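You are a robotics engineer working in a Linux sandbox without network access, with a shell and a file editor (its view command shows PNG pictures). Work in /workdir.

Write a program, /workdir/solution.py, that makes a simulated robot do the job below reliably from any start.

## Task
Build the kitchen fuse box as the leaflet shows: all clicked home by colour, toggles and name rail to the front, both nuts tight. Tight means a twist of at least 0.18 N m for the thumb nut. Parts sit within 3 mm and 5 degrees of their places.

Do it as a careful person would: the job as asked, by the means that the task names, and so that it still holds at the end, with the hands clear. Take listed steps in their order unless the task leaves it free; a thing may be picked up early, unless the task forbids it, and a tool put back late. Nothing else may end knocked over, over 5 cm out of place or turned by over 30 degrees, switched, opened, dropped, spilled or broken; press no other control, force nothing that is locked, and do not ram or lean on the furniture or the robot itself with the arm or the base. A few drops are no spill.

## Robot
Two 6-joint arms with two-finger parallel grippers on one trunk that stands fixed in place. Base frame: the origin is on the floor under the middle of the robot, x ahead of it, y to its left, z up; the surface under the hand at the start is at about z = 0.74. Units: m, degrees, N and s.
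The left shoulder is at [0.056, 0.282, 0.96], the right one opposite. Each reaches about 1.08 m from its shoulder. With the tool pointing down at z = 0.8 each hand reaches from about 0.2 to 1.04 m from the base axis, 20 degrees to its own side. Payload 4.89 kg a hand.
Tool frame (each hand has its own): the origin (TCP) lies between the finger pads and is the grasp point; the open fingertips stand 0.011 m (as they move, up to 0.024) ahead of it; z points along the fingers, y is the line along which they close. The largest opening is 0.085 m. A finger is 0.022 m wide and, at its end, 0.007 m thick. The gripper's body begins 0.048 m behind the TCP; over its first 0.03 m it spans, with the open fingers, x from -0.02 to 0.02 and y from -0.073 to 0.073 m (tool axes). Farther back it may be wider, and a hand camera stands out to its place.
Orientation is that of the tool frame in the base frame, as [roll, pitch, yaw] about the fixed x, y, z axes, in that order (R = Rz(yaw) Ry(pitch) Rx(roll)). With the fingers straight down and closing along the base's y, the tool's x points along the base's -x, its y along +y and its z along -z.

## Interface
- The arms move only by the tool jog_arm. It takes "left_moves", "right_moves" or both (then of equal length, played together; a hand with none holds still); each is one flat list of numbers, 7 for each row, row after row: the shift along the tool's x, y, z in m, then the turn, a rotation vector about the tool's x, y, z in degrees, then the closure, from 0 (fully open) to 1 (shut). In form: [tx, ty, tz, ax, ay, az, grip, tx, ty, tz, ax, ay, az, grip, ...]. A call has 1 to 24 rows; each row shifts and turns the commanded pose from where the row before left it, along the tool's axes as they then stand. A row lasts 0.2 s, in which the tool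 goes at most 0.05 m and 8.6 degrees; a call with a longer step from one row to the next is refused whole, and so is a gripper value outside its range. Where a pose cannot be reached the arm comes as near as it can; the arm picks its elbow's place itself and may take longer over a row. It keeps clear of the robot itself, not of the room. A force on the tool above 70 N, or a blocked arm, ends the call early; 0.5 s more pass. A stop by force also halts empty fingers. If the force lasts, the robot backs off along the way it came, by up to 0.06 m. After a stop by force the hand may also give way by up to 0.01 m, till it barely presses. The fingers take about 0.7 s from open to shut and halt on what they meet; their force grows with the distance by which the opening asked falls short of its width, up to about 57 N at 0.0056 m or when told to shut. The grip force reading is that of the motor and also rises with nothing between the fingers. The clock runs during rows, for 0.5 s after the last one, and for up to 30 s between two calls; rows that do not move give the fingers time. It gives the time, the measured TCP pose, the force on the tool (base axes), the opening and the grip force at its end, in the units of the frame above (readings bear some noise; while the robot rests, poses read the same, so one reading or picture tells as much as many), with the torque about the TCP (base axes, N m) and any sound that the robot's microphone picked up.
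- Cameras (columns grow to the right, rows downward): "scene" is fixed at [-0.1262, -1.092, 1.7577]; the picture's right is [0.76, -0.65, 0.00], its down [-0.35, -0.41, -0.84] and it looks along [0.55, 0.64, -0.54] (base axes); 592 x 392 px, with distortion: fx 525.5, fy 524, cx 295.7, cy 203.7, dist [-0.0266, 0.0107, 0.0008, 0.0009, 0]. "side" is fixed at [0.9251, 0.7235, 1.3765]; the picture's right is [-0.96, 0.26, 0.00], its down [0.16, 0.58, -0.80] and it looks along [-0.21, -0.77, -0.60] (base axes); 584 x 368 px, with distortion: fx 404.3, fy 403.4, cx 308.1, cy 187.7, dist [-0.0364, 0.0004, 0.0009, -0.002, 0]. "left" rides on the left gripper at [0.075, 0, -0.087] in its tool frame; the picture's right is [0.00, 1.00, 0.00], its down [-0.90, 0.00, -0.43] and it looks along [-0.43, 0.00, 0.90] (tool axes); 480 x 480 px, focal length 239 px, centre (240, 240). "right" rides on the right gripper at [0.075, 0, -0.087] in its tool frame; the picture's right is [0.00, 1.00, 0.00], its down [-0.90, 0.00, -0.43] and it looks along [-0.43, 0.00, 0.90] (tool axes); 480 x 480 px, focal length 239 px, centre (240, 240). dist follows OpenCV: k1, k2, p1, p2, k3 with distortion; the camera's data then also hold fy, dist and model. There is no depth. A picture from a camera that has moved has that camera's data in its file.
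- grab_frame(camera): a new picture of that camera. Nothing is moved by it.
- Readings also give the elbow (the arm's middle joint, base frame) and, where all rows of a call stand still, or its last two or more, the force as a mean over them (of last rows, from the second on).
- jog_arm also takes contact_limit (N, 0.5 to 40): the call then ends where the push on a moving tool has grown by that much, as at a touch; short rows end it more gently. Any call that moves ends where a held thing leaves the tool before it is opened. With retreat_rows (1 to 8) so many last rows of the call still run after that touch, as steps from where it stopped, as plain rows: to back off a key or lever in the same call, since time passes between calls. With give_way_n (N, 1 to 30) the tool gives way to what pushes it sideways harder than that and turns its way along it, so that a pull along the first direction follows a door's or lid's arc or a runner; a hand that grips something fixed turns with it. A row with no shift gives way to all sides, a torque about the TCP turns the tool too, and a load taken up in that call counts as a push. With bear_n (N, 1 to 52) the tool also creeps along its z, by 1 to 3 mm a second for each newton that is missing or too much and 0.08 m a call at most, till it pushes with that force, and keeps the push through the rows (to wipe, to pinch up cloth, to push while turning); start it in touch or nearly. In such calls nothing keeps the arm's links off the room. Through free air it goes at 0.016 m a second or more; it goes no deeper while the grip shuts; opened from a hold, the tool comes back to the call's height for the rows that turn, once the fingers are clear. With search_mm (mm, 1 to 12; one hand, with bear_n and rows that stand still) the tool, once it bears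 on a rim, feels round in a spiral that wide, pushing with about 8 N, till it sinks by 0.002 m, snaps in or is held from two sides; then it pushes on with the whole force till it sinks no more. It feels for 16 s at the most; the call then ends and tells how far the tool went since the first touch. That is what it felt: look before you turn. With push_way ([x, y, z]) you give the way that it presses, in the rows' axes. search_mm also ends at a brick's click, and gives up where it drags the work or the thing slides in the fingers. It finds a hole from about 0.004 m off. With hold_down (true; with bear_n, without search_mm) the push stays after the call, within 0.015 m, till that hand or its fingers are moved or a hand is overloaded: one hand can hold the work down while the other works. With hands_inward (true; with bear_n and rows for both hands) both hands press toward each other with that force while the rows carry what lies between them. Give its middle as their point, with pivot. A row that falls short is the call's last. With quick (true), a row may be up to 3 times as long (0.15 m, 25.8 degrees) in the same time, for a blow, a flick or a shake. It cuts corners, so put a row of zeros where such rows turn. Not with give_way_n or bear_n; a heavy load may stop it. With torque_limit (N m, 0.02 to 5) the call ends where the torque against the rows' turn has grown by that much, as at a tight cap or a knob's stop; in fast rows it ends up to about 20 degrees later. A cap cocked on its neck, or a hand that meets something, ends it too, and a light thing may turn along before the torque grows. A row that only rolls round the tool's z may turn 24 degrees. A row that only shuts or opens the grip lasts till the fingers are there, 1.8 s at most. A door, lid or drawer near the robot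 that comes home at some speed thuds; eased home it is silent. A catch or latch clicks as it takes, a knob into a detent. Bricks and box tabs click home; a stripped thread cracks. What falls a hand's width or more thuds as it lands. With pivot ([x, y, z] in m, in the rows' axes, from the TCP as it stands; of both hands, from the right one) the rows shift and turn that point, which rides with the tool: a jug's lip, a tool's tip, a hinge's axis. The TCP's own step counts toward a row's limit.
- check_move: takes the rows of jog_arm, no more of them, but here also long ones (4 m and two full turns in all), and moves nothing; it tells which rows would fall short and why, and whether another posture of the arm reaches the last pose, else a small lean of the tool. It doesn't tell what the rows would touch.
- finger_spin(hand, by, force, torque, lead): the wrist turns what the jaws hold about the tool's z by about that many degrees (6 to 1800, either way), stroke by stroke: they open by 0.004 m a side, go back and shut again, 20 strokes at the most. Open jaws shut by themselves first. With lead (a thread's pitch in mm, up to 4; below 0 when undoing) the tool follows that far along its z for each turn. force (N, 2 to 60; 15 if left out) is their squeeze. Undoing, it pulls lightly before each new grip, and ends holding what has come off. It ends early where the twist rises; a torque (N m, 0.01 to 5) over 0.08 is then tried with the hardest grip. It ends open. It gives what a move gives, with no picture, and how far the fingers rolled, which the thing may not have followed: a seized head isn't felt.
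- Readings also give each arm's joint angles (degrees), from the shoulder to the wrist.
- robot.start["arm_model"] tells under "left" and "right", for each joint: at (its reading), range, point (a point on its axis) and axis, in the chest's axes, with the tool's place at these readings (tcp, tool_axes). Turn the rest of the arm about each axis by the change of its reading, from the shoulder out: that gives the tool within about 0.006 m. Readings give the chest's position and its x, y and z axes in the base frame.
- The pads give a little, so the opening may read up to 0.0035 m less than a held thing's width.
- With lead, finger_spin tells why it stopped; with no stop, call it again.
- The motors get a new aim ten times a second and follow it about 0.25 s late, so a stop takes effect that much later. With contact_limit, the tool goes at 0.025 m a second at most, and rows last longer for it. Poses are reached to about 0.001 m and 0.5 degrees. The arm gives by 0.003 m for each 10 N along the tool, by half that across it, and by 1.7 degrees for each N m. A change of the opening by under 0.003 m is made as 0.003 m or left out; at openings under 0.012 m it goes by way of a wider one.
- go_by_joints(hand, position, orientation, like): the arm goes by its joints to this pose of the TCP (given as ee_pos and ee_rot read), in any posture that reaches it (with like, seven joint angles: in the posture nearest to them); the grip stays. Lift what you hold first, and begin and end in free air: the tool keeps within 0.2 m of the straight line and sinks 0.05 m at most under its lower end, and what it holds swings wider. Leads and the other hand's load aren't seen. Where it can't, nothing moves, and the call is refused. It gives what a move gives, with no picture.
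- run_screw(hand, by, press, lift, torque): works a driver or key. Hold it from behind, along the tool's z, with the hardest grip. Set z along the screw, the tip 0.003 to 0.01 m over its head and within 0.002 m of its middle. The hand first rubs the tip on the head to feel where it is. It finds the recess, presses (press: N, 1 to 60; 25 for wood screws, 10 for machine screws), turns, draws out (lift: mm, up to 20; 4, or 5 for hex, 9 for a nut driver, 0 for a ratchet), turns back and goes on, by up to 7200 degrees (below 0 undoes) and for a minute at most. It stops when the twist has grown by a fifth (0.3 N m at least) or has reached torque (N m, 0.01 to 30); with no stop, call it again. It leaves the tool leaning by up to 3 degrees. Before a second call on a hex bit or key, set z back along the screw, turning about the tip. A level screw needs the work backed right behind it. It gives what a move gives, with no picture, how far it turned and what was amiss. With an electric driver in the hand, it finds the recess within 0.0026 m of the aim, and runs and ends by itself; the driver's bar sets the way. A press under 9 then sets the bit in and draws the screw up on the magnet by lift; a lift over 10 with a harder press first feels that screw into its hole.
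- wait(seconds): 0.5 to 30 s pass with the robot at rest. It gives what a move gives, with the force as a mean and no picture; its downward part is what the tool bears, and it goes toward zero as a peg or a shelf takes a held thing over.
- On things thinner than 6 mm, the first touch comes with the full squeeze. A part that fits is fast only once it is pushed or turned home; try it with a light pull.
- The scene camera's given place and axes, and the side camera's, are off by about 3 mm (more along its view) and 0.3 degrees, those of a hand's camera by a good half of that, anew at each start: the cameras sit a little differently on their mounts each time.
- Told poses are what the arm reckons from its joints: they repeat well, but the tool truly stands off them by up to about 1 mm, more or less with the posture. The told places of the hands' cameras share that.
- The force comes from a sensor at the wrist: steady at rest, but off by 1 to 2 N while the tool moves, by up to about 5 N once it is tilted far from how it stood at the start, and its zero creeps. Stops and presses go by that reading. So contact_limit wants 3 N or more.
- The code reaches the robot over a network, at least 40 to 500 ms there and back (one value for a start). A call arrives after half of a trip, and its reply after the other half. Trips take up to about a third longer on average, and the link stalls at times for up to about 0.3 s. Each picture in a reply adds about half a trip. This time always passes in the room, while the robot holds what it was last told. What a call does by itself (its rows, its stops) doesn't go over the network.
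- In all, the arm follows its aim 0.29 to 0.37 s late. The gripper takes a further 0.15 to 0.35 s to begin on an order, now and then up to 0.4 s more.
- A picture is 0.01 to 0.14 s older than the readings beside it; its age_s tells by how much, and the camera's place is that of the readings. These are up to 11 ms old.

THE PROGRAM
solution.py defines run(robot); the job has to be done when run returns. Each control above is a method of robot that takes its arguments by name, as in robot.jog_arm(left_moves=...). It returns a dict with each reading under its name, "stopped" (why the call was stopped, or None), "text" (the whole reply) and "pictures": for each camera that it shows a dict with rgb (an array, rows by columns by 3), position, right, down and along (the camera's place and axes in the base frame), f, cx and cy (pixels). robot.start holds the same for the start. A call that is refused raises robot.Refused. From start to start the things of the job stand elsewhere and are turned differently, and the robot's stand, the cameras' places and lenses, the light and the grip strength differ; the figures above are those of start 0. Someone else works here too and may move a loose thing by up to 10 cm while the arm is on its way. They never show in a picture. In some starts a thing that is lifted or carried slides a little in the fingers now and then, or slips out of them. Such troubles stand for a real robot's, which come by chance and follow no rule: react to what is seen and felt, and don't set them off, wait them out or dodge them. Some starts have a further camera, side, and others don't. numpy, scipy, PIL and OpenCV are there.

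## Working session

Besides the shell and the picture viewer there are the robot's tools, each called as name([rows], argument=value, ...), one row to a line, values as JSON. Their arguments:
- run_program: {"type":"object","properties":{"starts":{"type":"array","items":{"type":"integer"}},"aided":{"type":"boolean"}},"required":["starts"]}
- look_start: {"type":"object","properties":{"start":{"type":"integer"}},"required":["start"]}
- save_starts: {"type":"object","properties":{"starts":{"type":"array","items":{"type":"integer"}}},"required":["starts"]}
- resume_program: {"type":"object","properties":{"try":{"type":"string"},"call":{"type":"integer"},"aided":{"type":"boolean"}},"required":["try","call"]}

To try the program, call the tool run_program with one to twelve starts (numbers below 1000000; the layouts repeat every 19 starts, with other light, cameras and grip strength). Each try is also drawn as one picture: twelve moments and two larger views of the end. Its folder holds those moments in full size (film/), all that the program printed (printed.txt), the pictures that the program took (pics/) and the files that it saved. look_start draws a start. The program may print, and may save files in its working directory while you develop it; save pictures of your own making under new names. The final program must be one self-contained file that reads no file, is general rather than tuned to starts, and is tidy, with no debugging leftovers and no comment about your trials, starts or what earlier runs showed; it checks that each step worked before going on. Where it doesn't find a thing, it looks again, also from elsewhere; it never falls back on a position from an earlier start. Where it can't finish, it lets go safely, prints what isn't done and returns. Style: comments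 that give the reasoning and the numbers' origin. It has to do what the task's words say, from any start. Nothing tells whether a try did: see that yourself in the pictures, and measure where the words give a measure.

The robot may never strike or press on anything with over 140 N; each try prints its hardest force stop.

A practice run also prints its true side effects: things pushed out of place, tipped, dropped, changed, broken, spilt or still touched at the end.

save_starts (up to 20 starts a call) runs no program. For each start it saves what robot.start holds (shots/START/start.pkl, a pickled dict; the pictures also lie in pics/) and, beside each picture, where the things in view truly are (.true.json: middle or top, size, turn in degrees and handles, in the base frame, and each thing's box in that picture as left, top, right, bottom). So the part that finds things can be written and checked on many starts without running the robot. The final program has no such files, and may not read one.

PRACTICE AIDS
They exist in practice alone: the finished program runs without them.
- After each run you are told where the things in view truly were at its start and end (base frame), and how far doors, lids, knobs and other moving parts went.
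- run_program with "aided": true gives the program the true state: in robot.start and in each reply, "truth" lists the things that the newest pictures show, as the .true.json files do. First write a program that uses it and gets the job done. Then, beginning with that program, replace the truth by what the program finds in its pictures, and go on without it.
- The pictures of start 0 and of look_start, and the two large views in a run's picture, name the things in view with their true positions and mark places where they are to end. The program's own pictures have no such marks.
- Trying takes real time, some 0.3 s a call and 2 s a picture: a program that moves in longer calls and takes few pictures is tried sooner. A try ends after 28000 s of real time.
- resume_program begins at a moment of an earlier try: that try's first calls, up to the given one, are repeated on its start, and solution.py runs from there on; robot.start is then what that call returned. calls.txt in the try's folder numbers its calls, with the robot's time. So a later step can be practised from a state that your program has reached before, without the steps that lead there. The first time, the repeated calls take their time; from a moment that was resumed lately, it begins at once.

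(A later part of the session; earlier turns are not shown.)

```bash
cd /workdir; ls; ls src dev; wc -l src/* dev/*.py
```

```text
dev
pics
runs
shots
solution.py
src
start0
tmp
dev:
b.sh
box.json
cams.pkl
data.py
dimfit.py
dims.json
e1.py
e2.py
e3.py
e4.py
fit1.py
fitdim.py
kin0.py
m.py
mock.py
mont.py
mount.npy
pp.sh
rect.py
s1.py
t1.py
v1.py
v2.py
v3.py
v4.py
xlib.py

src:
a_geom.py
b_parts.py
c_arm.py
d_motion.py
e_vision.py
  130 src/a_geom.py
  138 src/b_parts.py
  135 src/c_arm.py
  173 src/d_motion.py
  341 src/e_vision.py
   17 dev/data.py
   42 dev/dimfit.py
   13 dev/e1.py
   24 dev/e2.py
   34 dev/e3.py
   44 dev/e4.py
   52 dev/fit1.py
   79 dev/fitdim.py
   15 dev/kin0.py
   20 dev/m.py
   32 dev/mock.py
   16 dev/mont.py
   34 dev/rect.py
   32 dev/s1.py
   27 dev/t1.py
   11 dev/v1.py
   37 dev/v2.py
   19 dev/v3.py
   10 dev/v4.py
   67 dev/xlib.py
 1542 total
```

```bash
cd /workdir; cat src/a_geom.py src/b_parts.py
```

```text
import functools
import itertools

import cv2
import numpy as np
from scipy.spatial import ConvexHull
from scipy.spatial.transform import Rotation

# Lengths are mm and angles degrees throughout; only the robot's own calls are in m. A pose is a 4 x 4 matrix.
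X, Y, Z = np.eye(3)


# ---------------------------------------------------------------------------------------------------- poses

def turn(vector):
    """The rotation matrix of a rotation vector in degrees."""
    return cv2.Rodrigues(np.radians(np.asarray(vector, float)))[0]


def turn_of(rotation):
    """The rotation vector, in degrees, of a rotation matrix."""
    return np.degrees(Rotation.from_matrix(rotation[:3, :3]).as_rotvec())


def pose(place=(0, 0, 0), rotation=None):
    result = np.eye(4)
    result[:3, 3] = place
    if rotation is not None:
        result[:3, :3] = rotation
    return result


def inverse(frame):
    return pose(-frame[:3, :3].T @ frame[:3, 3], frame[:3, :3].T)


def apply(frame, points):
    return np.asarray(points, float) @ frame[:3, :3].T + frame[:3, 3]


def shifted(frame, by):
    return pose(frame[:3, 3] + by, frame[:3, :3])


def turned(frame, vector, about):
    """The frame turned by a rotation vector (world axes) about a point."""
    rotation = turn(vector)
    return pose(about + rotation @ (frame[:3, 3] - about), rotation @ frame[:3, :3])


def apart(a, b):
    """The distance and the angle between two poses."""
    cosine = (np.trace(a[:3, :3].T @ b[:3, :3]) - 1) / 2
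    return np.linalg.norm(a[:3, 3] - b[:3, 3]), np.degrees(np.arccos(np.clip(cosine, -1, 1)))


def unit(vector):
    return np.asarray(vector, float) / (np.linalg.norm(vector, axis=-1, keepdims=True) + 1e-12)


# ---------------------------------------------------------------------------------------------------- shapes

def box(xs, ys, zs, colour):
    return np.array(list(itertools.product(xs, ys, zs)), float), colour


def prism(xs, outline, colour):
    """A convex outline in y and z, drawn out along x."""
    return np.array([(x, y, z) for x in xs for y, z in outline], float), colour


def cylinder(x, y, radius, zs, colour, sides=20):
    angles = np.arange(sides) * 2 * np.pi / sides
    return np.array([(x + radius * np.cos(a), y + radius * np.sin(a), z) for z in zs for a in angles]), colour


def both(span):
    """A span and its mirror image."""
    return [tuple(span), (-span[1], -span[0])]


class Shape:
    """A rigid thing as a union of coloured convex solids, with what ray casting and edge fitting need of it."""

    def __init__(self, solids, spacing=3.0):
        planes, self.first, edges = [], [], []
        self.first_corner = np.cumsum([0] + [len(corners) for corners, _ in solids[:-1]])
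        for (corners, _), offset in zip(solids, self.first_corner):
            hull = ConvexHull(corners)
            self.first.append(sum(map(len, planes)))
            planes.append(hull.equations[np.unique(hull.equations.round(4) + 0.0, axis=0, return_index=True)[1]])
            for i, (triangle, neighbours) in enumerate(zip(hull.simplices, hull.neighbors)):
                for k, j in enumerate(neighbours):
                    if i < j and hull.equations[i, :3] @ hull.equations[j, :3] < 0.9999:
                        edges.append(np.delete(triangle, k) + offset)
        self.solid_of = np.repeat(np.arange(len(solids)), [len(p) for p in planes])
        self.normals, self.offsets = np.vstack(planes)[:, :3], np.vstack(planes)[:, 3]
        self.colours = np.array([COLOURS[colour] for _, colour in solids], float)
        self.names = np.array([colour for _, colour in solids])
        self.corners = np.vstack([corners for corners, _ in solids])
        self.low, self.high = self.corners.min(0), self.corners.max(0)
        self.middle, self.radius = (self.low + self.high) / 2, np.linalg.norm(self.high - self.low) / 2
        # Points along the edges, without those that lie buried in another solid or come twice.
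        ends, shares = [], []
        for a, b in edges:
            count = int(np.linalg.norm(self.corners[b] - self.corners[a]) / spacing + 0.4)
            ends += [(a, b)] * count
            shares += list((np.arange(count) + 0.5) / max(count, 1))
        ends, shares = np.array(ends), np.array(shares)[:, None]
        points = self.corners[ends[:, 0]] * (1 - shares) + self.corners[ends[:, 1]] * shares
        keep = np.unique(points.round(1) + 0.0, axis=0, return_index=True)[1]
        keep = np.sort(keep[self.distance(points[keep]) > -0.05])
        self.ends, self.shares, self.edge_points = ends[keep], shares[keep], points[keep]
        self.edge_ways = unit(self.corners[self.ends[:, 1]] - self.corners[self.ends[:, 0]])

    def distance(self, points):
        """How far the points are outside (never overrated); below zero inside."""
        return np.maximum.reduceat(points @ self.normals.T + self.offsets, self.first, axis=1).min(1)

    def cast(self, origin, ways):
        """For rays from one origin: how far each goes to its first hit (inf for none) and which face that is."""
        slope = ways @ self.normals.T
        slope[np.abs(slope) < 1e-9] = 1e-9
        reach = -(self.normals @ origin + self.offsets) / slope
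        entries = np.where(slope < 0, reach, -np.inf)
        enter = np.maximum.reduceat(entries, self.first, axis=1)
        leave = np.minimum.reduceat(np.where(slope > 0, reach, np.inf), self.first, axis=1)
        enter[(enter > leave) | (enter < 0)] = np.inf
        solid = enter.argmin(1)
        return enter.min(1), np.where(self.solid_of == solid[:, None], entries, -np.inf).argmax(1)


# ---------------------------------------------------------------------------------------------------- the kit
# All sizes were measured by fitting these solids to close pictures taken from many sides. The box's frame has its
# origin on the mat under the middle of the base, x along the rail (to the right, seen from the front), y to the
# back and z up. Each part's frame has the same axes when the part is home, and its origin under the part's middle.

# What the cameras show for each material in middling light, on a face that looks up.
COLOURS = dict(white=(200, 202, 202), plate=(165, 169, 172), wall=(180, 182, 182), cover=(195, 196, 192),
               wood=(138, 122, 96), steel=(128, 134, 140), dark=(78, 82, 87), black=(40, 40, 42), mat=(64, 92, 76),
               table=(150, 160, 155), blue=(48, 88, 170), green=(52, 122, 56), yellow=(188, 154, 38),
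               red=(160, 48, 44), grey=(96, 101, 107), orange=(205, 116, 56), brass=(128, 104, 50))
ROW = ["yellow", "blue", "blue", "grey", "grey", "red"]  # the breakers after the leakage switch, as on the leaflet
PITCH = 18  # of the breakers on the rail
PLATE = 25.5  # the top of the base's plate, on which bars, breakers and cover sit
TABLE = -10.7  # the table's top
STUD_X, STUD_TOP, COVER_TOP = 100, 99, PLATE + 60


def base_solids():
    solids = [box((-130, 130), (-90, 90), (0, 17), "wood"), box((-117.7, 117.7), (-77.7, 77.7), (17, PLATE), "plate"),
              box((-73, 73), (-17.7, 17.7), (PLATE, 32.2), "steel")]
    print_depth = (PLATE - 1, PLATE + 0.1)
    for side, colour in ((-1, "blue"), (1, "green")):
        solids += [box((side * 73, side * 79.7), (-21.8, 21.8), (PLATE, 45.3), "dark"),
                   cylinder(side * STUD_X, 0, 8, (PLATE, 83), "plate", 12),
                   cylinder(side * STUD_X, 0, 3, (83, STUD_TOP), "steel", 8),
                   box((side * 30, side * 60), (55, 63), print_depth, colour)]
        # A bar's holder: two U-shaped walls, 3 thick and 6 high.
        solids += [box(np.add(xs, side * 45), (48.5, 69.5), (PLATE, 31.4), "wall") for xs in both((35.5, 38.5))]
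        solids += [box(np.add(xs, side * 45), np.add(ys, 59), (PLATE, 31.4), "wall")
                   for xs in both((12.2, 35.5)) for ys in both((7.5, 10.5))]
    solids.append(box((-71.7, -36.7), (-71.4, -60.6), print_depth, "white"))
    for i, colour in enumerate(ROW):
        solids.append(box(np.add((-35.7, -18.7), i * PITCH), (-71.4, -60.6), print_depth, colour))
    return solids


def device_solids(half, colour):
    """A breaker or the leakage switch: two feet, a body with the busbar's slot in front, a nose and the toggle."""
    xs = (-half, half)
    feet = [box((1 - half, half - 1), ys, (0, 6.7), "white") for ys in both((17.9, 41))]
    return feet + [box(xs, (-41, 41), (6.7, 32), "white"), box(xs, (-41, -34.7), (32, 44), "white"),
                   box(xs, (-31.3, 41), (32, 44), "white"), box(xs, (-22.5, 22.5), (44, 66), colour),
                   box((3.2 - half, half - 3.2), (-15.4, -8.6), (66, 72.5), "black")]


def cover_solids():
    """A lid with a window, two square holes and the name rail, on four walls."""
    lid = (57.5, 60)
    solids = [box((-118, 118), ys, lid, "cover") for ys in both((23.7, 78))]
    solids += [box(xs, ys, lid, "cover") for xs in both((73.3, 118)) for ys in both((4.2, 23.7))]
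    solids += [box(xs, (-4.2, 4.2), lid, "cover") for xs in both((73.3, 95.8)) + both((104.2, 118))]
    solids += [box(xs, (-78, 78), (0, lid[0]), "cover") for xs in both((115.5, 118))]
    solids += [box((-115.5, 115.5), ys, (0, lid[0]), "cover") for ys in both((75.5, 78))]
    return solids + [box((-74, 74), (-48, -32), (60, 72.4), "steel"),
                     box((-71.5, 71.5), (-45.5, -34.5), (72, 72.5), "white")]


class Kind:
    """A kind of part.

    shape: its looks. bulk: its outer form, for collisions. centre: its centre of mass, roughly.
    zones: where it can be pinched, as (axis of the pinch, low corner, high corner); the first is the zone by which
    it is put home. twins: the turns that leave it looking and working the same.
    """

    def __init__(self, name, solids, bulk, centre, zones, twins=()):
        self.name, self.centre, self.zones = name, np.array(centre, float), zones
        self.shape = Shape(solids)
        self.bulk = Shape(bulk or solids, spacing=7)
        self.twins = [np.eye(4)] + [turned(np.eye(4), vector, self.shape.middle) for vector in twins]
        self.round = name == "thumb nut"
        self.rests = self.find_rests()

    def find_rests(self):
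        """The poses in which it can lie on a level top at z = 0: upright first, then the steadiest."""
        hull, rests = ConvexHull(self.bulk.corners), []
        planes = hull.equations[np.unique(hull.equations.round(4) + 0.0, axis=0, return_index=True)[1]]
        for plane in planes:
            down = plane[:3]
            axis = np.cross(down, -Z)
            angle = np.degrees(np.arctan2(np.linalg.norm(axis), -down[2]))
            rest = pose(rotation=turn(180 * Y if down[2] > 0.999999 else unit(axis) * angle))
            centre = apply(rest, self.centre)
            rest = shifted(rest, (-centre[0], -centre[1], -plane[3]))
            corners = apply(rest, self.bulk.corners)
            footing = -ConvexHull(corners[corners[:, 2] < 0.01, :2]).equations[:, 2].max()
            tipping = np.degrees(np.arctan2(footing, centre[2] - plane[3]))
            upright = down[2] < -0.999999
            twin_known = any(np.allclose(apply(twin, down) - twin[:3, 3], -other[2, :3], atol=0.01)
                             for twin in self.twins for _, other in rests)
            if (tipping > 9 or upright) and not twin_known:
                rests.append((1000 if upright else tipping, rest))
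        return [rest for _, rest in sorted(rests, key=lambda item: -item[0])]


def device(name, half, colour):
    xs = (-half, half)
    bulk = [box(xs, (-41, 41), (0, 44), "white"), box(xs, (-22.5, 22.5), (44, 66), colour),
            box((3.2 - half, half - 3.2), (-15.4, -8.6), (66, 72.5), "black")]
    zones = [(1, (-half, -22.5, 44), (half, 22.5, 66)), (0, (-half, -30, 8), (half, 41, 44)),
             (0, (-half, -22.5, 25), (half, 22.5, 66)), (2, (-half, 23, 0), (half, 41, 44)),
             (2, (-half, -41, 0), (half, -23, 44))]
    return Kind(name, device_solids(half, colour), bulk, (0, 0, 30), zones)


def bar(name, colour):
    solids = [box((-34.8, 34.8), (-7, 7), (0, 17.2), colour), box((-32, 32), (-4, 4), (17.2, 21.6), "brass")]
    zones = [(1, (-35, -7, 0), (35, 7, 17)), (0, (-35, -7, 0), (35, 7, 17)), (2, (-32, -4, 0), (32, 4, 21.6))]
    return Kind(name, solids, None, (0, 0, 10.5), zones, [180 * Z])


SWITCH = device("earth leakage switch", 17.3, "white")
BREAKERS = {colour: device(colour + " breaker", 8.4, colour) for colour in dict.fromkeys(ROW)}
NEUTRAL_BAR, EARTH_BAR = bar("neutral bar", "blue"), bar("earth bar", "green")
BUSBAR = Kind("busbar", [box((-71, 71), (-13, 13), (8, 11.5), "orange"), box((-71, 71), (-13, -6), (11.5, 20.7), "orange"),
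                         box((-68, 68), (8.1, 9.9), (0, 8), "brass")], None, (0, -2, 11),
              [(1, (-71, -13, 11.5), (71, -6, 20.7)), (1, (-71, -13, 8), (71, 13, 11.5)), (2, (-71, -13, 8), (71, -6, 20.7))])
COVER = Kind("cover", cover_solids(), None, (0, -2, 42), [(1, (-74, -48, 60), (74, -32, 72.5))])
NUT = Kind("thumb nut", [cylinder(0, 0, 13.5, (0, 14), "black", 24)], [cylinder(0, 0, 13.6, (0, 14), "black", 12)],
           (0, 0, 7), [(1, (-5, -13.5, 0), (5, 13.5, 14))], [180 * Y])
BASE = Kind("base", base_solids(), None, (0, 0, 15), [])

# The leaflet's steps in their order, each with the part's place in the box's frame.
STEPS = [(NEUTRAL_BAR, (-45, 59, PLATE)), (EARTH_BAR, (45, 59, PLATE)), (SWITCH, (-54, 0, PLATE)),
         *[(BREAKERS[colour], (-27 + i * PITCH, 0, PLATE)) for i, colour in enumerate(ROW)],
         (BUSBAR, (0, -42, PLATE + 36)), (COVER, (0, 0, PLATE)),
         (NUT, (-STUD_X, 0, COVER_TOP)), (NUT, (STUD_X, 0, COVER_TOP))]

# The workplace, in the box's frame: table, wiring board with the busbar's slotted rest, and the bench to the right.
FURNITURE = [box((-410, 410), (-390, 700), (-50, TABLE), "table"), box((-399.5, 399.5), (-140, 199.5), (TABLE, 0), "mat"),
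             box((-390, -240), (-83, -71.3), (0, 20.7), "wood"), box((-390, -240), (-68.7, -62), (0, 20.7), "wood")]
BENCH = [box((428, 1200), (-138, 700), (124, 160), "steel"), box((440, 1200), (-120, 700), (-700, 124), "wall"),
         box((520, 1200), (-100, 700), (160, 215), "wall")]
# The leaflet leans back by 30 degrees; this wedge holds all of the space behind the board where it may stand.
LEAFLET = [prism((-270, 270), [(214, TABLE), (372, 262), (560, 262), (560, TABLE)], "cover")]
WORKPLACE = Shape(FURNITURE + BENCH, spacing=40)
```

```bash
cd /workdir; cat src/c_arm.py src/d_motion.py
```

```text
# ---------------------------------------------------------------------------------------------------- the arms
# Link lengths are those of robot.start["arm_model"]. The left arm is the mirror image of the right one.

SHOULDER = np.array([60.0, -420.0, 960.0])
UPPER_ARM, FOREARM, SIDE_STEP, WRIST_LINK, TOOL_LENGTH = 425.0, 392.0, 134.0, 100.0, 242.1
# The joints' ranges, narrowed to keep the arm in front and its fifth joint off the singular ends, and a reserve
# for corrections. The elbow's is large because near full stretch a millimetre takes several degrees.
JOINT_LOW, JOINT_HIGH = np.array([-100, -60, 4, -60, 15, -174]), np.array([100, 108, 160, 250, 165, 174])
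RESERVE = np.array([2, 2, 9, 3, 3, 4])
OPEN = 85.0
DOWN = turn(180 * Y)  # fingers down, camera toward the robot
# The camera in the tool's frame; its axes are the picture's right, the picture's down and the way it looks.
CAMERA = pose((75, 0, -87), Rotation.from_matrix([[0, -0.9023, -0.4311], [1, 0, 0], [0, -0.4311, 0.9023]]).as_matrix())


def mirror(side):
    return np.array([1.0, 1.0 if side == "right" else -1.0, 1.0])


def dot(a, b):
    return np.einsum("...i,...i", a, b)


def joints_for(side, tools):
    """The joint angles for one or many tool poses, elbow up; NaN where the arm is too short."""
    x, z, place = (tools[..., :3, k] * mirror(side) for k in (0, 2, 3))
    wrist = place - TOOL_LENGTH * z - SHOULDER
    with np.errstate(invalid="ignore"):
        swing = np.arctan2(wrist[..., 1], wrist[..., 0]) - np.arcsin(SIDE_STEP / np.hypot(wrist[..., 0], wrist[..., 1]))
        outward = np.stack([np.cos(swing), np.sin(swing), 0 * swing], -1)
        across = np.cross(Z, outward)
        link = unit(np.cross(z, across))
        far, high = dot(wrist - WRIST_LINK * link, outward), (wrist - WRIST_LINK * link)[..., 2]
        elbow = np.arccos((far ** 2 + high ** 2 - UPPER_ARM ** 2 - FOREARM ** 2) / (2 * UPPER_ARM * FOREARM))
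        lift = np.arctan2(far, high) - np.arctan2(FOREARM * np.sin(elbow), UPPER_ARM + FOREARM * np.cos(elbow))
        nod = lift + elbow + np.arctan2(link[..., 2], dot(link, outward))
        roll = np.arctan2(dot(np.cross(x, link), z), -dot(link, x))
        return np.degrees(np.stack([swing, lift, elbow, nod, np.arccos(dot(z, across)), roll], -1))


def in_range(joints, reserves=1.0):
    return ((joints >= JOINT_LOW + reserves * RESERVE) & (joints <= JOINT_HIGH - reserves * RESERVE)).all(-1)


def posture(side, joints):
    """For joint angles: the tool's pose, and balls (centre, radius) that cover the arm's links."""
    swing, lift, elbow, nod, lean, roll = np.radians(joints)
    outward = np.array([np.cos(swing), np.sin(swing), 0])
    across = np.array([-outward[1], outward[0], 0])
    knee = SHOULDER + UPPER_ARM * (np.sin(lift) * outward + np.cos(lift) * Z)
    first = knee + FOREARM * (np.sin(lift + elbow) * outward + np.cos(lift + elbow) * Z)
    rise = nod - lift - elbow
    link = np.cos(rise) * outward + np.sin(rise) * Z
    z = np.cos(lean) * across + np.sin(lean) * (np.sin(rise) * outward - np.cos(rise) * Z)
    x = -np.cos(roll) * link - np.sin(roll) * np.cross(z, link)
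    second = first + SIDE_STEP * across + WRIST_LINK * link
    rods = [(SHOULDER + 138 * across, knee + 138 * across, 62, 7), (knee, knee + 138 * across, 62, 3),
            (knee + 7 * across, first + 7 * across, 43, 12), (first - 15 * across, first + 127 * across, 45, 6),
            (second - 115 * link, second + 10 * link, 45, 6), (second - 20 * z, second + 70 * z, 44, 5)]
    balls = np.vstack([np.c_[np.linspace(a, b, count) * mirror(side), np.full(count, r)] for a, b, r, count in rods])
    x, z = x * mirror(side), z * mirror(side)
    return pose((second + TOOL_LENGTH * z * mirror(side)) * mirror(side), np.stack([x, np.cross(z, x), z], 1)), balls


def reach_of_tips(opening):
    """How far the fingertips stand ahead of the TCP: they swing on links 57.5 long, from 11 when open to 24."""
    return np.sqrt(57.5 ** 2 - (opening / 2 - 5.5) ** 2) - 33


def hand_solids(opening):
    """The hand in the tool's frame, as measured in pictures of it; the fingers come first."""
    tip, inner = reach_of_tips(opening), opening / 2
    fingers, links = [], []
    for s in (-1, 1):
        fingers += [box((-11, 11), (s * inner, s * (inner + 7.2)), (tip - 37.5, tip), "black"),
                    prism((-8, 8), [(s * (inner + y), tip - z) for y, z in ((7, 7), (11.5, 11), (13, 38), (7, 38))], "black")]
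        knuckle, outer = np.array([inner + 7.7, tip - 47]), np.array([inner + 25.7, tip - 53.5])
        for half, rod in ((19.5, [knuckle, (13.2, -80)]), (13, [knuckle, outer, (inner + 22, -92), (30, -88)])):
            outline = [(s * (y + dy), z + dz) for y, z in rod for dy, dz in ((7.5, 3), (3, 7.5), (-3, 7.5), (-7.5, 3), (0, -7))]
            links.append(prism((-half, half), outline, "black"))
    return fingers + links + [
        box((-20, 20), (-26, 26), (-90, -48), "black"), cylinder(0, 0, 40.5, (-175, -84), "black", 12),
        box((-57, -34), (-19, 19), (-126, -84), "black"), box((-47, -38), (-7, 7), (-175, -150), "black")]


CAMERA_BODY = [(np.array([(x, y, z) for y in (-17, 17) for x, z in ((62, -93), (88, -79), (100, -106), (74, -123))], float), "black"),
               box((36, 74), (-8, 8), (-134, -106), "black")]


def skin(solids, spacing):
    """Points about that far apart all over the outside of some solids, their corners included."""
    corners, cloud = np.vstack([corners for corners, _ in solids]), []
    for points, _ in solids:
        for a, b, c in points[ConvexHull(points).simplices]:
            count = int(max(np.linalg.norm([b - a, c - b, a - c], axis=1)) / spacing * 2) + 1
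            u, v = np.nonzero(np.add.outer(np.arange(count + 1), np.arange(count + 1)) <= count)
            cloud.append(a + np.outer(u / count, b - a) + np.outer(v / count, c - a))
    cloud = np.vstack([corners] + cloud)
    keep = np.unique(np.round(cloud / spacing), axis=0, return_index=True)[1]
    cloud = np.unique(np.vstack([corners, cloud[keep]]).round(2), axis=0)
    return cloud[Shape(solids, spacing=50).distance(cloud) > -0.1]


@functools.lru_cache(maxsize=None)
def hand_points(opening):
    """Points all over the hand, closest together on the fingers, for collision tests. The opening is in whole mm."""
    solids = hand_solids(opening)
    return np.vstack([skin(solids[:4], 6), skin(solids[4:] + CAMERA_BODY, 17)])


class Obstacles:
    """Convex solids in the robot's frame, for asking how near points come to any of them."""

    def __init__(self, placed):
        self.planes, low, high = [], [], []
        for shape, frame in placed:
            normals = shape.normals @ frame[:3, :3].T
            self.planes += np.split(np.c_[normals, shape.offsets - normals @ frame[:3, 3]], shape.first[1:])
            corners = apply(frame, shape.corners)
            low.append(np.minimum.reduceat(corners, shape.first_corner))
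            high.append(np.maximum.reduceat(corners, shape.first_corner))
        self.low, self.high = np.vstack(low), np.vstack(high)

    def clearance(self, points, radii=0.0, enough=25.0):
        """The least distance of points (or balls) from the solids, or enough if it is more than that."""
        reach = enough + np.reshape(radii, (-1, 1))
        near = np.flatnonzero(((self.low < (points + reach).max(0)) & (self.high > (points - reach).min(0))).all(1))
        if not len(near):
            return enough
        planes = np.vstack([self.planes[i] for i in near])
        first = np.cumsum([0] + [len(self.planes[i]) for i in near[:-1]])
        distances = np.maximum.reduceat(planes[:, :3] @ points.T + planes[:, 3:], first)
        return min(enough, (distances.min(0) - radii).min())


# ---------------------------------------------------------------------------------------------------- moving

ROW_LENGTH, ROW_TURN = 47.0, 8.3  # a little under what a row allows


class Trouble(Exception):
    """Something went otherwise than planned; it calls for a new look and another try."""


class Slipped(Trouble):
    """The part has left the fingers."""


def between(a, b, count):
    """That many poses on the straight way from a to b, b included."""
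    vector = turn_of(b[:3, :3] @ a[:3, :3].T)
    return [pose(a[:3, 3] + s * (b[:3, 3] - a[:3, 3]), turn(s * vector) @ a[:3, :3]) for s in np.arange(1, count + 1) / count]


def by_joints(side, start, goal, length, angle):
    """Postures on the way on which all joints turn evenly, at most that far apart; goal included, start not."""
    first, last = joints_for(side, start), joints_for(side, goal)
    distance, turning = apart(start, goal)
    count = int(max(distance / length, turning / angle, np.abs(last - first).max() / angle / 1.5)) + 1
    while True:
        postures = [posture(side, first + (last - first) * s) for s in np.arange(count + 1) / count]
        steps = np.array([apart(a[0], b[0]) for a, b in zip(postures, postures[1:])]).max(0) / (length, angle)
        if steps.max() <= 1:
            return postures[1:]
        count = int(count * steps.max()) + 1


def raised(side, tool, points, level):
    """The tool lifted till all its points are above a level, and drawn in if the arm is too short up there."""
    tool = shifted(tool, max(0, level - apply(tool, points)[:, 2].min()) * Z)
    for _ in range(12):
        if in_range(joints_for(side, tool), 0.5):
            return tool
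        tool = shifted(tool, 15 * unit((SHOULDER * mirror(side) - tool[:3, 3]) * (1, 1, 0)))
    return None


def room_at(obstacles, tool, balls, points, enough=25.0):
    """The free room round the hand's points and the arm's links; the links, being less well known, need 10 more."""
    return min(obstacles.clearance(apply(tool, points), enough=enough), obstacles.clearance(balls[:, :3], balls[:, 3] + 10, enough))


def route(side, start, goal, points, obstacles, floor):
    """The lowest way from one pose to another that keeps clear of things, as a list of poses to pass.

    Fast rows cut corners, so 16 mm of room are asked for, except close to an end that has less itself.
    """
    ends = [(end, obstacles.clearance(apply(end, points))) for end in (start, goal)]
    best, best_lack = None, np.inf
    for height in (-100, 70, 125, 190, 290):
        stops = [start] + [raised(side, end, points, floor + height) for end in (start, goal)] + [goal]
        if any(stop is None for stop in stops):
            continue
        stops = [stop for stop, following in zip(stops, stops[1:]) if max(apart(stop, following)) > 0.01] + [goal]
        lack = 0
        for a, b in zip(stops, stops[1:]):
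            for tool, balls in by_joints(side, a, b, 22, 8):
                wanted = min(16, *(room - 1 + 0.12 * apart(end, tool)[0] for end, room in ends))
                lack = max(lack, wanted - room_at(obstacles, tool, balls, points))
                if lack >= best_lack:
                    break
        if lack < best_lack:
            best, best_lack = stops, lack
        if lack <= 0:
            break
    if best_lack > 8:
        raise Trouble("there is no free way for the %s hand" % side)
    return best


class Arm:
    """One arm and its latest readings. Moves start from the measured pose, so that errors do not add up."""

    def __init__(self, robot, side):
        self.robot, self.side = robot, side
        self.closure = 0.0  # as last ordered
        self.mount = CAMERA  # the camera's true place in the tool's frame
        self.load, self.hold = None, None  # the part in the fingers, and its pose in the tool's frame
        self.heard = ""
        self.read(robot.start)

    def read(self, reply):
        rotation = Rotation.from_euler("xyz", reply[self.side + "_ee_rot"], degrees=True).as_matrix()
        self.tool = pose(np.multiply(reply[self.side + "_ee_pos"], 1000), rotation)
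        self.force = np.array(reply.get(self.side + "_mean force", reply[self.side + "_contact_force"]), float)
        self.torque = np.array(reply[self.side + "_moment"], float)
        self.opening = 1000 * reply[self.side + "_opening"]
        self.heard += "".join(line for line in reply["text"].splitlines() if line.startswith("heard"))
        if self.load is not None:
            self.load.frame = self.tool @ self.hold

    def points(self):
        """Points all over the hand and its load, in the tool's frame."""
        points = hand_points(round(self.opening))
        return points if self.load is None else np.vstack([points, apply(self.hold, self.load.kind.bulk.edge_points)])

    def send(self, rows, **options):
        """Plays rows of shift, turn and closure. Returns why they ended early, or None."""
        rows = np.array(rows, float) / (1000, 1000, 1000, 1, 1, 1, 1)
        for i in range(0, len(rows), 24):
            reply = self.robot.jog_arm(**{self.side + "_moves": rows[i:i + 24].ravel().tolist()}, **options)
            self.read(reply)
            if self.load is not None and self.closure == 1 and self.opening < self.width - 4:
                raise Slipped("the %s has left the fingers" % self.load.kind.name)
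            if reply["stopped"] or "out of reach" in reply["text"]:
                return reply["stopped"] or "out of reach"
        return None

    def follow(self, path, **options):
        """Goes through poses that lie a row apart at most."""
        steps = [inverse(a) @ b for a, b in zip([self.tool] + path, path)]
        return self.send([[*step[:3, 3], *turn_of(step), self.closure] for step in steps], **options)

    def line(self, goal, step=ROW_LENGTH, **options):
        distance, angle = apart(self.tool, goal)
        return self.follow(between(self.tool, goal, int(max(distance / step, angle / ROW_TURN)) + 1), **options)

    def rest(self):
        """Stands still for two rows, which gives the force as a mean."""
        self.send([[0, 0, 0, 0, 0, 0, self.closure]] * 2)

    def set_opening(self, opening):
        self.closure = float(np.clip(1 - opening / OPEN, 0, 1))
        self.send([[0, 0, 0, 0, 0, 0, self.closure]])

    def travel(self, goal, obstacles, floor, opening=None):
        """Goes to a pose through free air; empty fingers take up their new opening on the way."""
        points = self.points() if opening is None else np.vstack([self.points(), hand_points(round(opening))])
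        stops = route(self.side, self.tool, goal, points, obstacles, floor)
        path = []
        for a, b in zip(stops, stops[1:]):
            leg = [tool for tool, _ in by_joints(self.side, a, b, ROW_LENGTH, ROW_TURN)]
            path += leg if b is goal else leg + leg[-1:]  # a still row at each corner lets the arm catch up
        if opening is not None:
            self.closure = 1 - opening / OPEN
        stopped = self.follow(path or [goal])
        if stopped:
            raise Trouble("the %s hand was stopped on its way: %s" % (self.side, stopped))


def leaning(leans, headings, rolls):
    """Tool orientations: fingers down, rolled, then leant toward each heading."""
    return np.array([turn(lean * (turn(heading * Z) @ X)) @ turn(roll * Z) @ DOWN
                     for lean in leans for heading in (headings if lean else [0]) for roll in rolls])


VIEWS = leaning((0, 12, 24, 36, 48), range(0, 360, 45), range(0, 360, 30))


def effort(arm, joints):
    """How much the arm has to move to get to these joint angles, in degrees of the slowest joint."""
    return np.abs(joints - joints_for(arm.side, arm.tool)).max(-1)


def view_of(arm, obstacles, target, distance, way=-Z):
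    """A pose, with its cost, in which the camera sees a point just clear of the fingers and about along a way."""
    tools = np.tile(np.eye(4), (len(VIEWS), 1, 1))
    tools[:, :3, :3] = VIEWS
    tools[:, :3, 3] = target - distance * VIEWS[:, :, 2] - VIEWS @ CAMERA[:3, 3]
    joints = joints_for(arm.side, tools)
    costs = 6 * np.degrees(np.arccos(np.clip(VIEWS[:, :, 2] @ way, -1, 1))) + effort(arm, joints)
    costs[~in_range(joints, 2)] = np.inf
    for i in np.argsort(costs)[:60]:
        if costs[i] < np.inf and room_at(obstacles, *posture(arm.side, joints[i]), hand_points(round(OPEN))) > 20:
            return costs[i], tools[i]
    return np.inf, None
```

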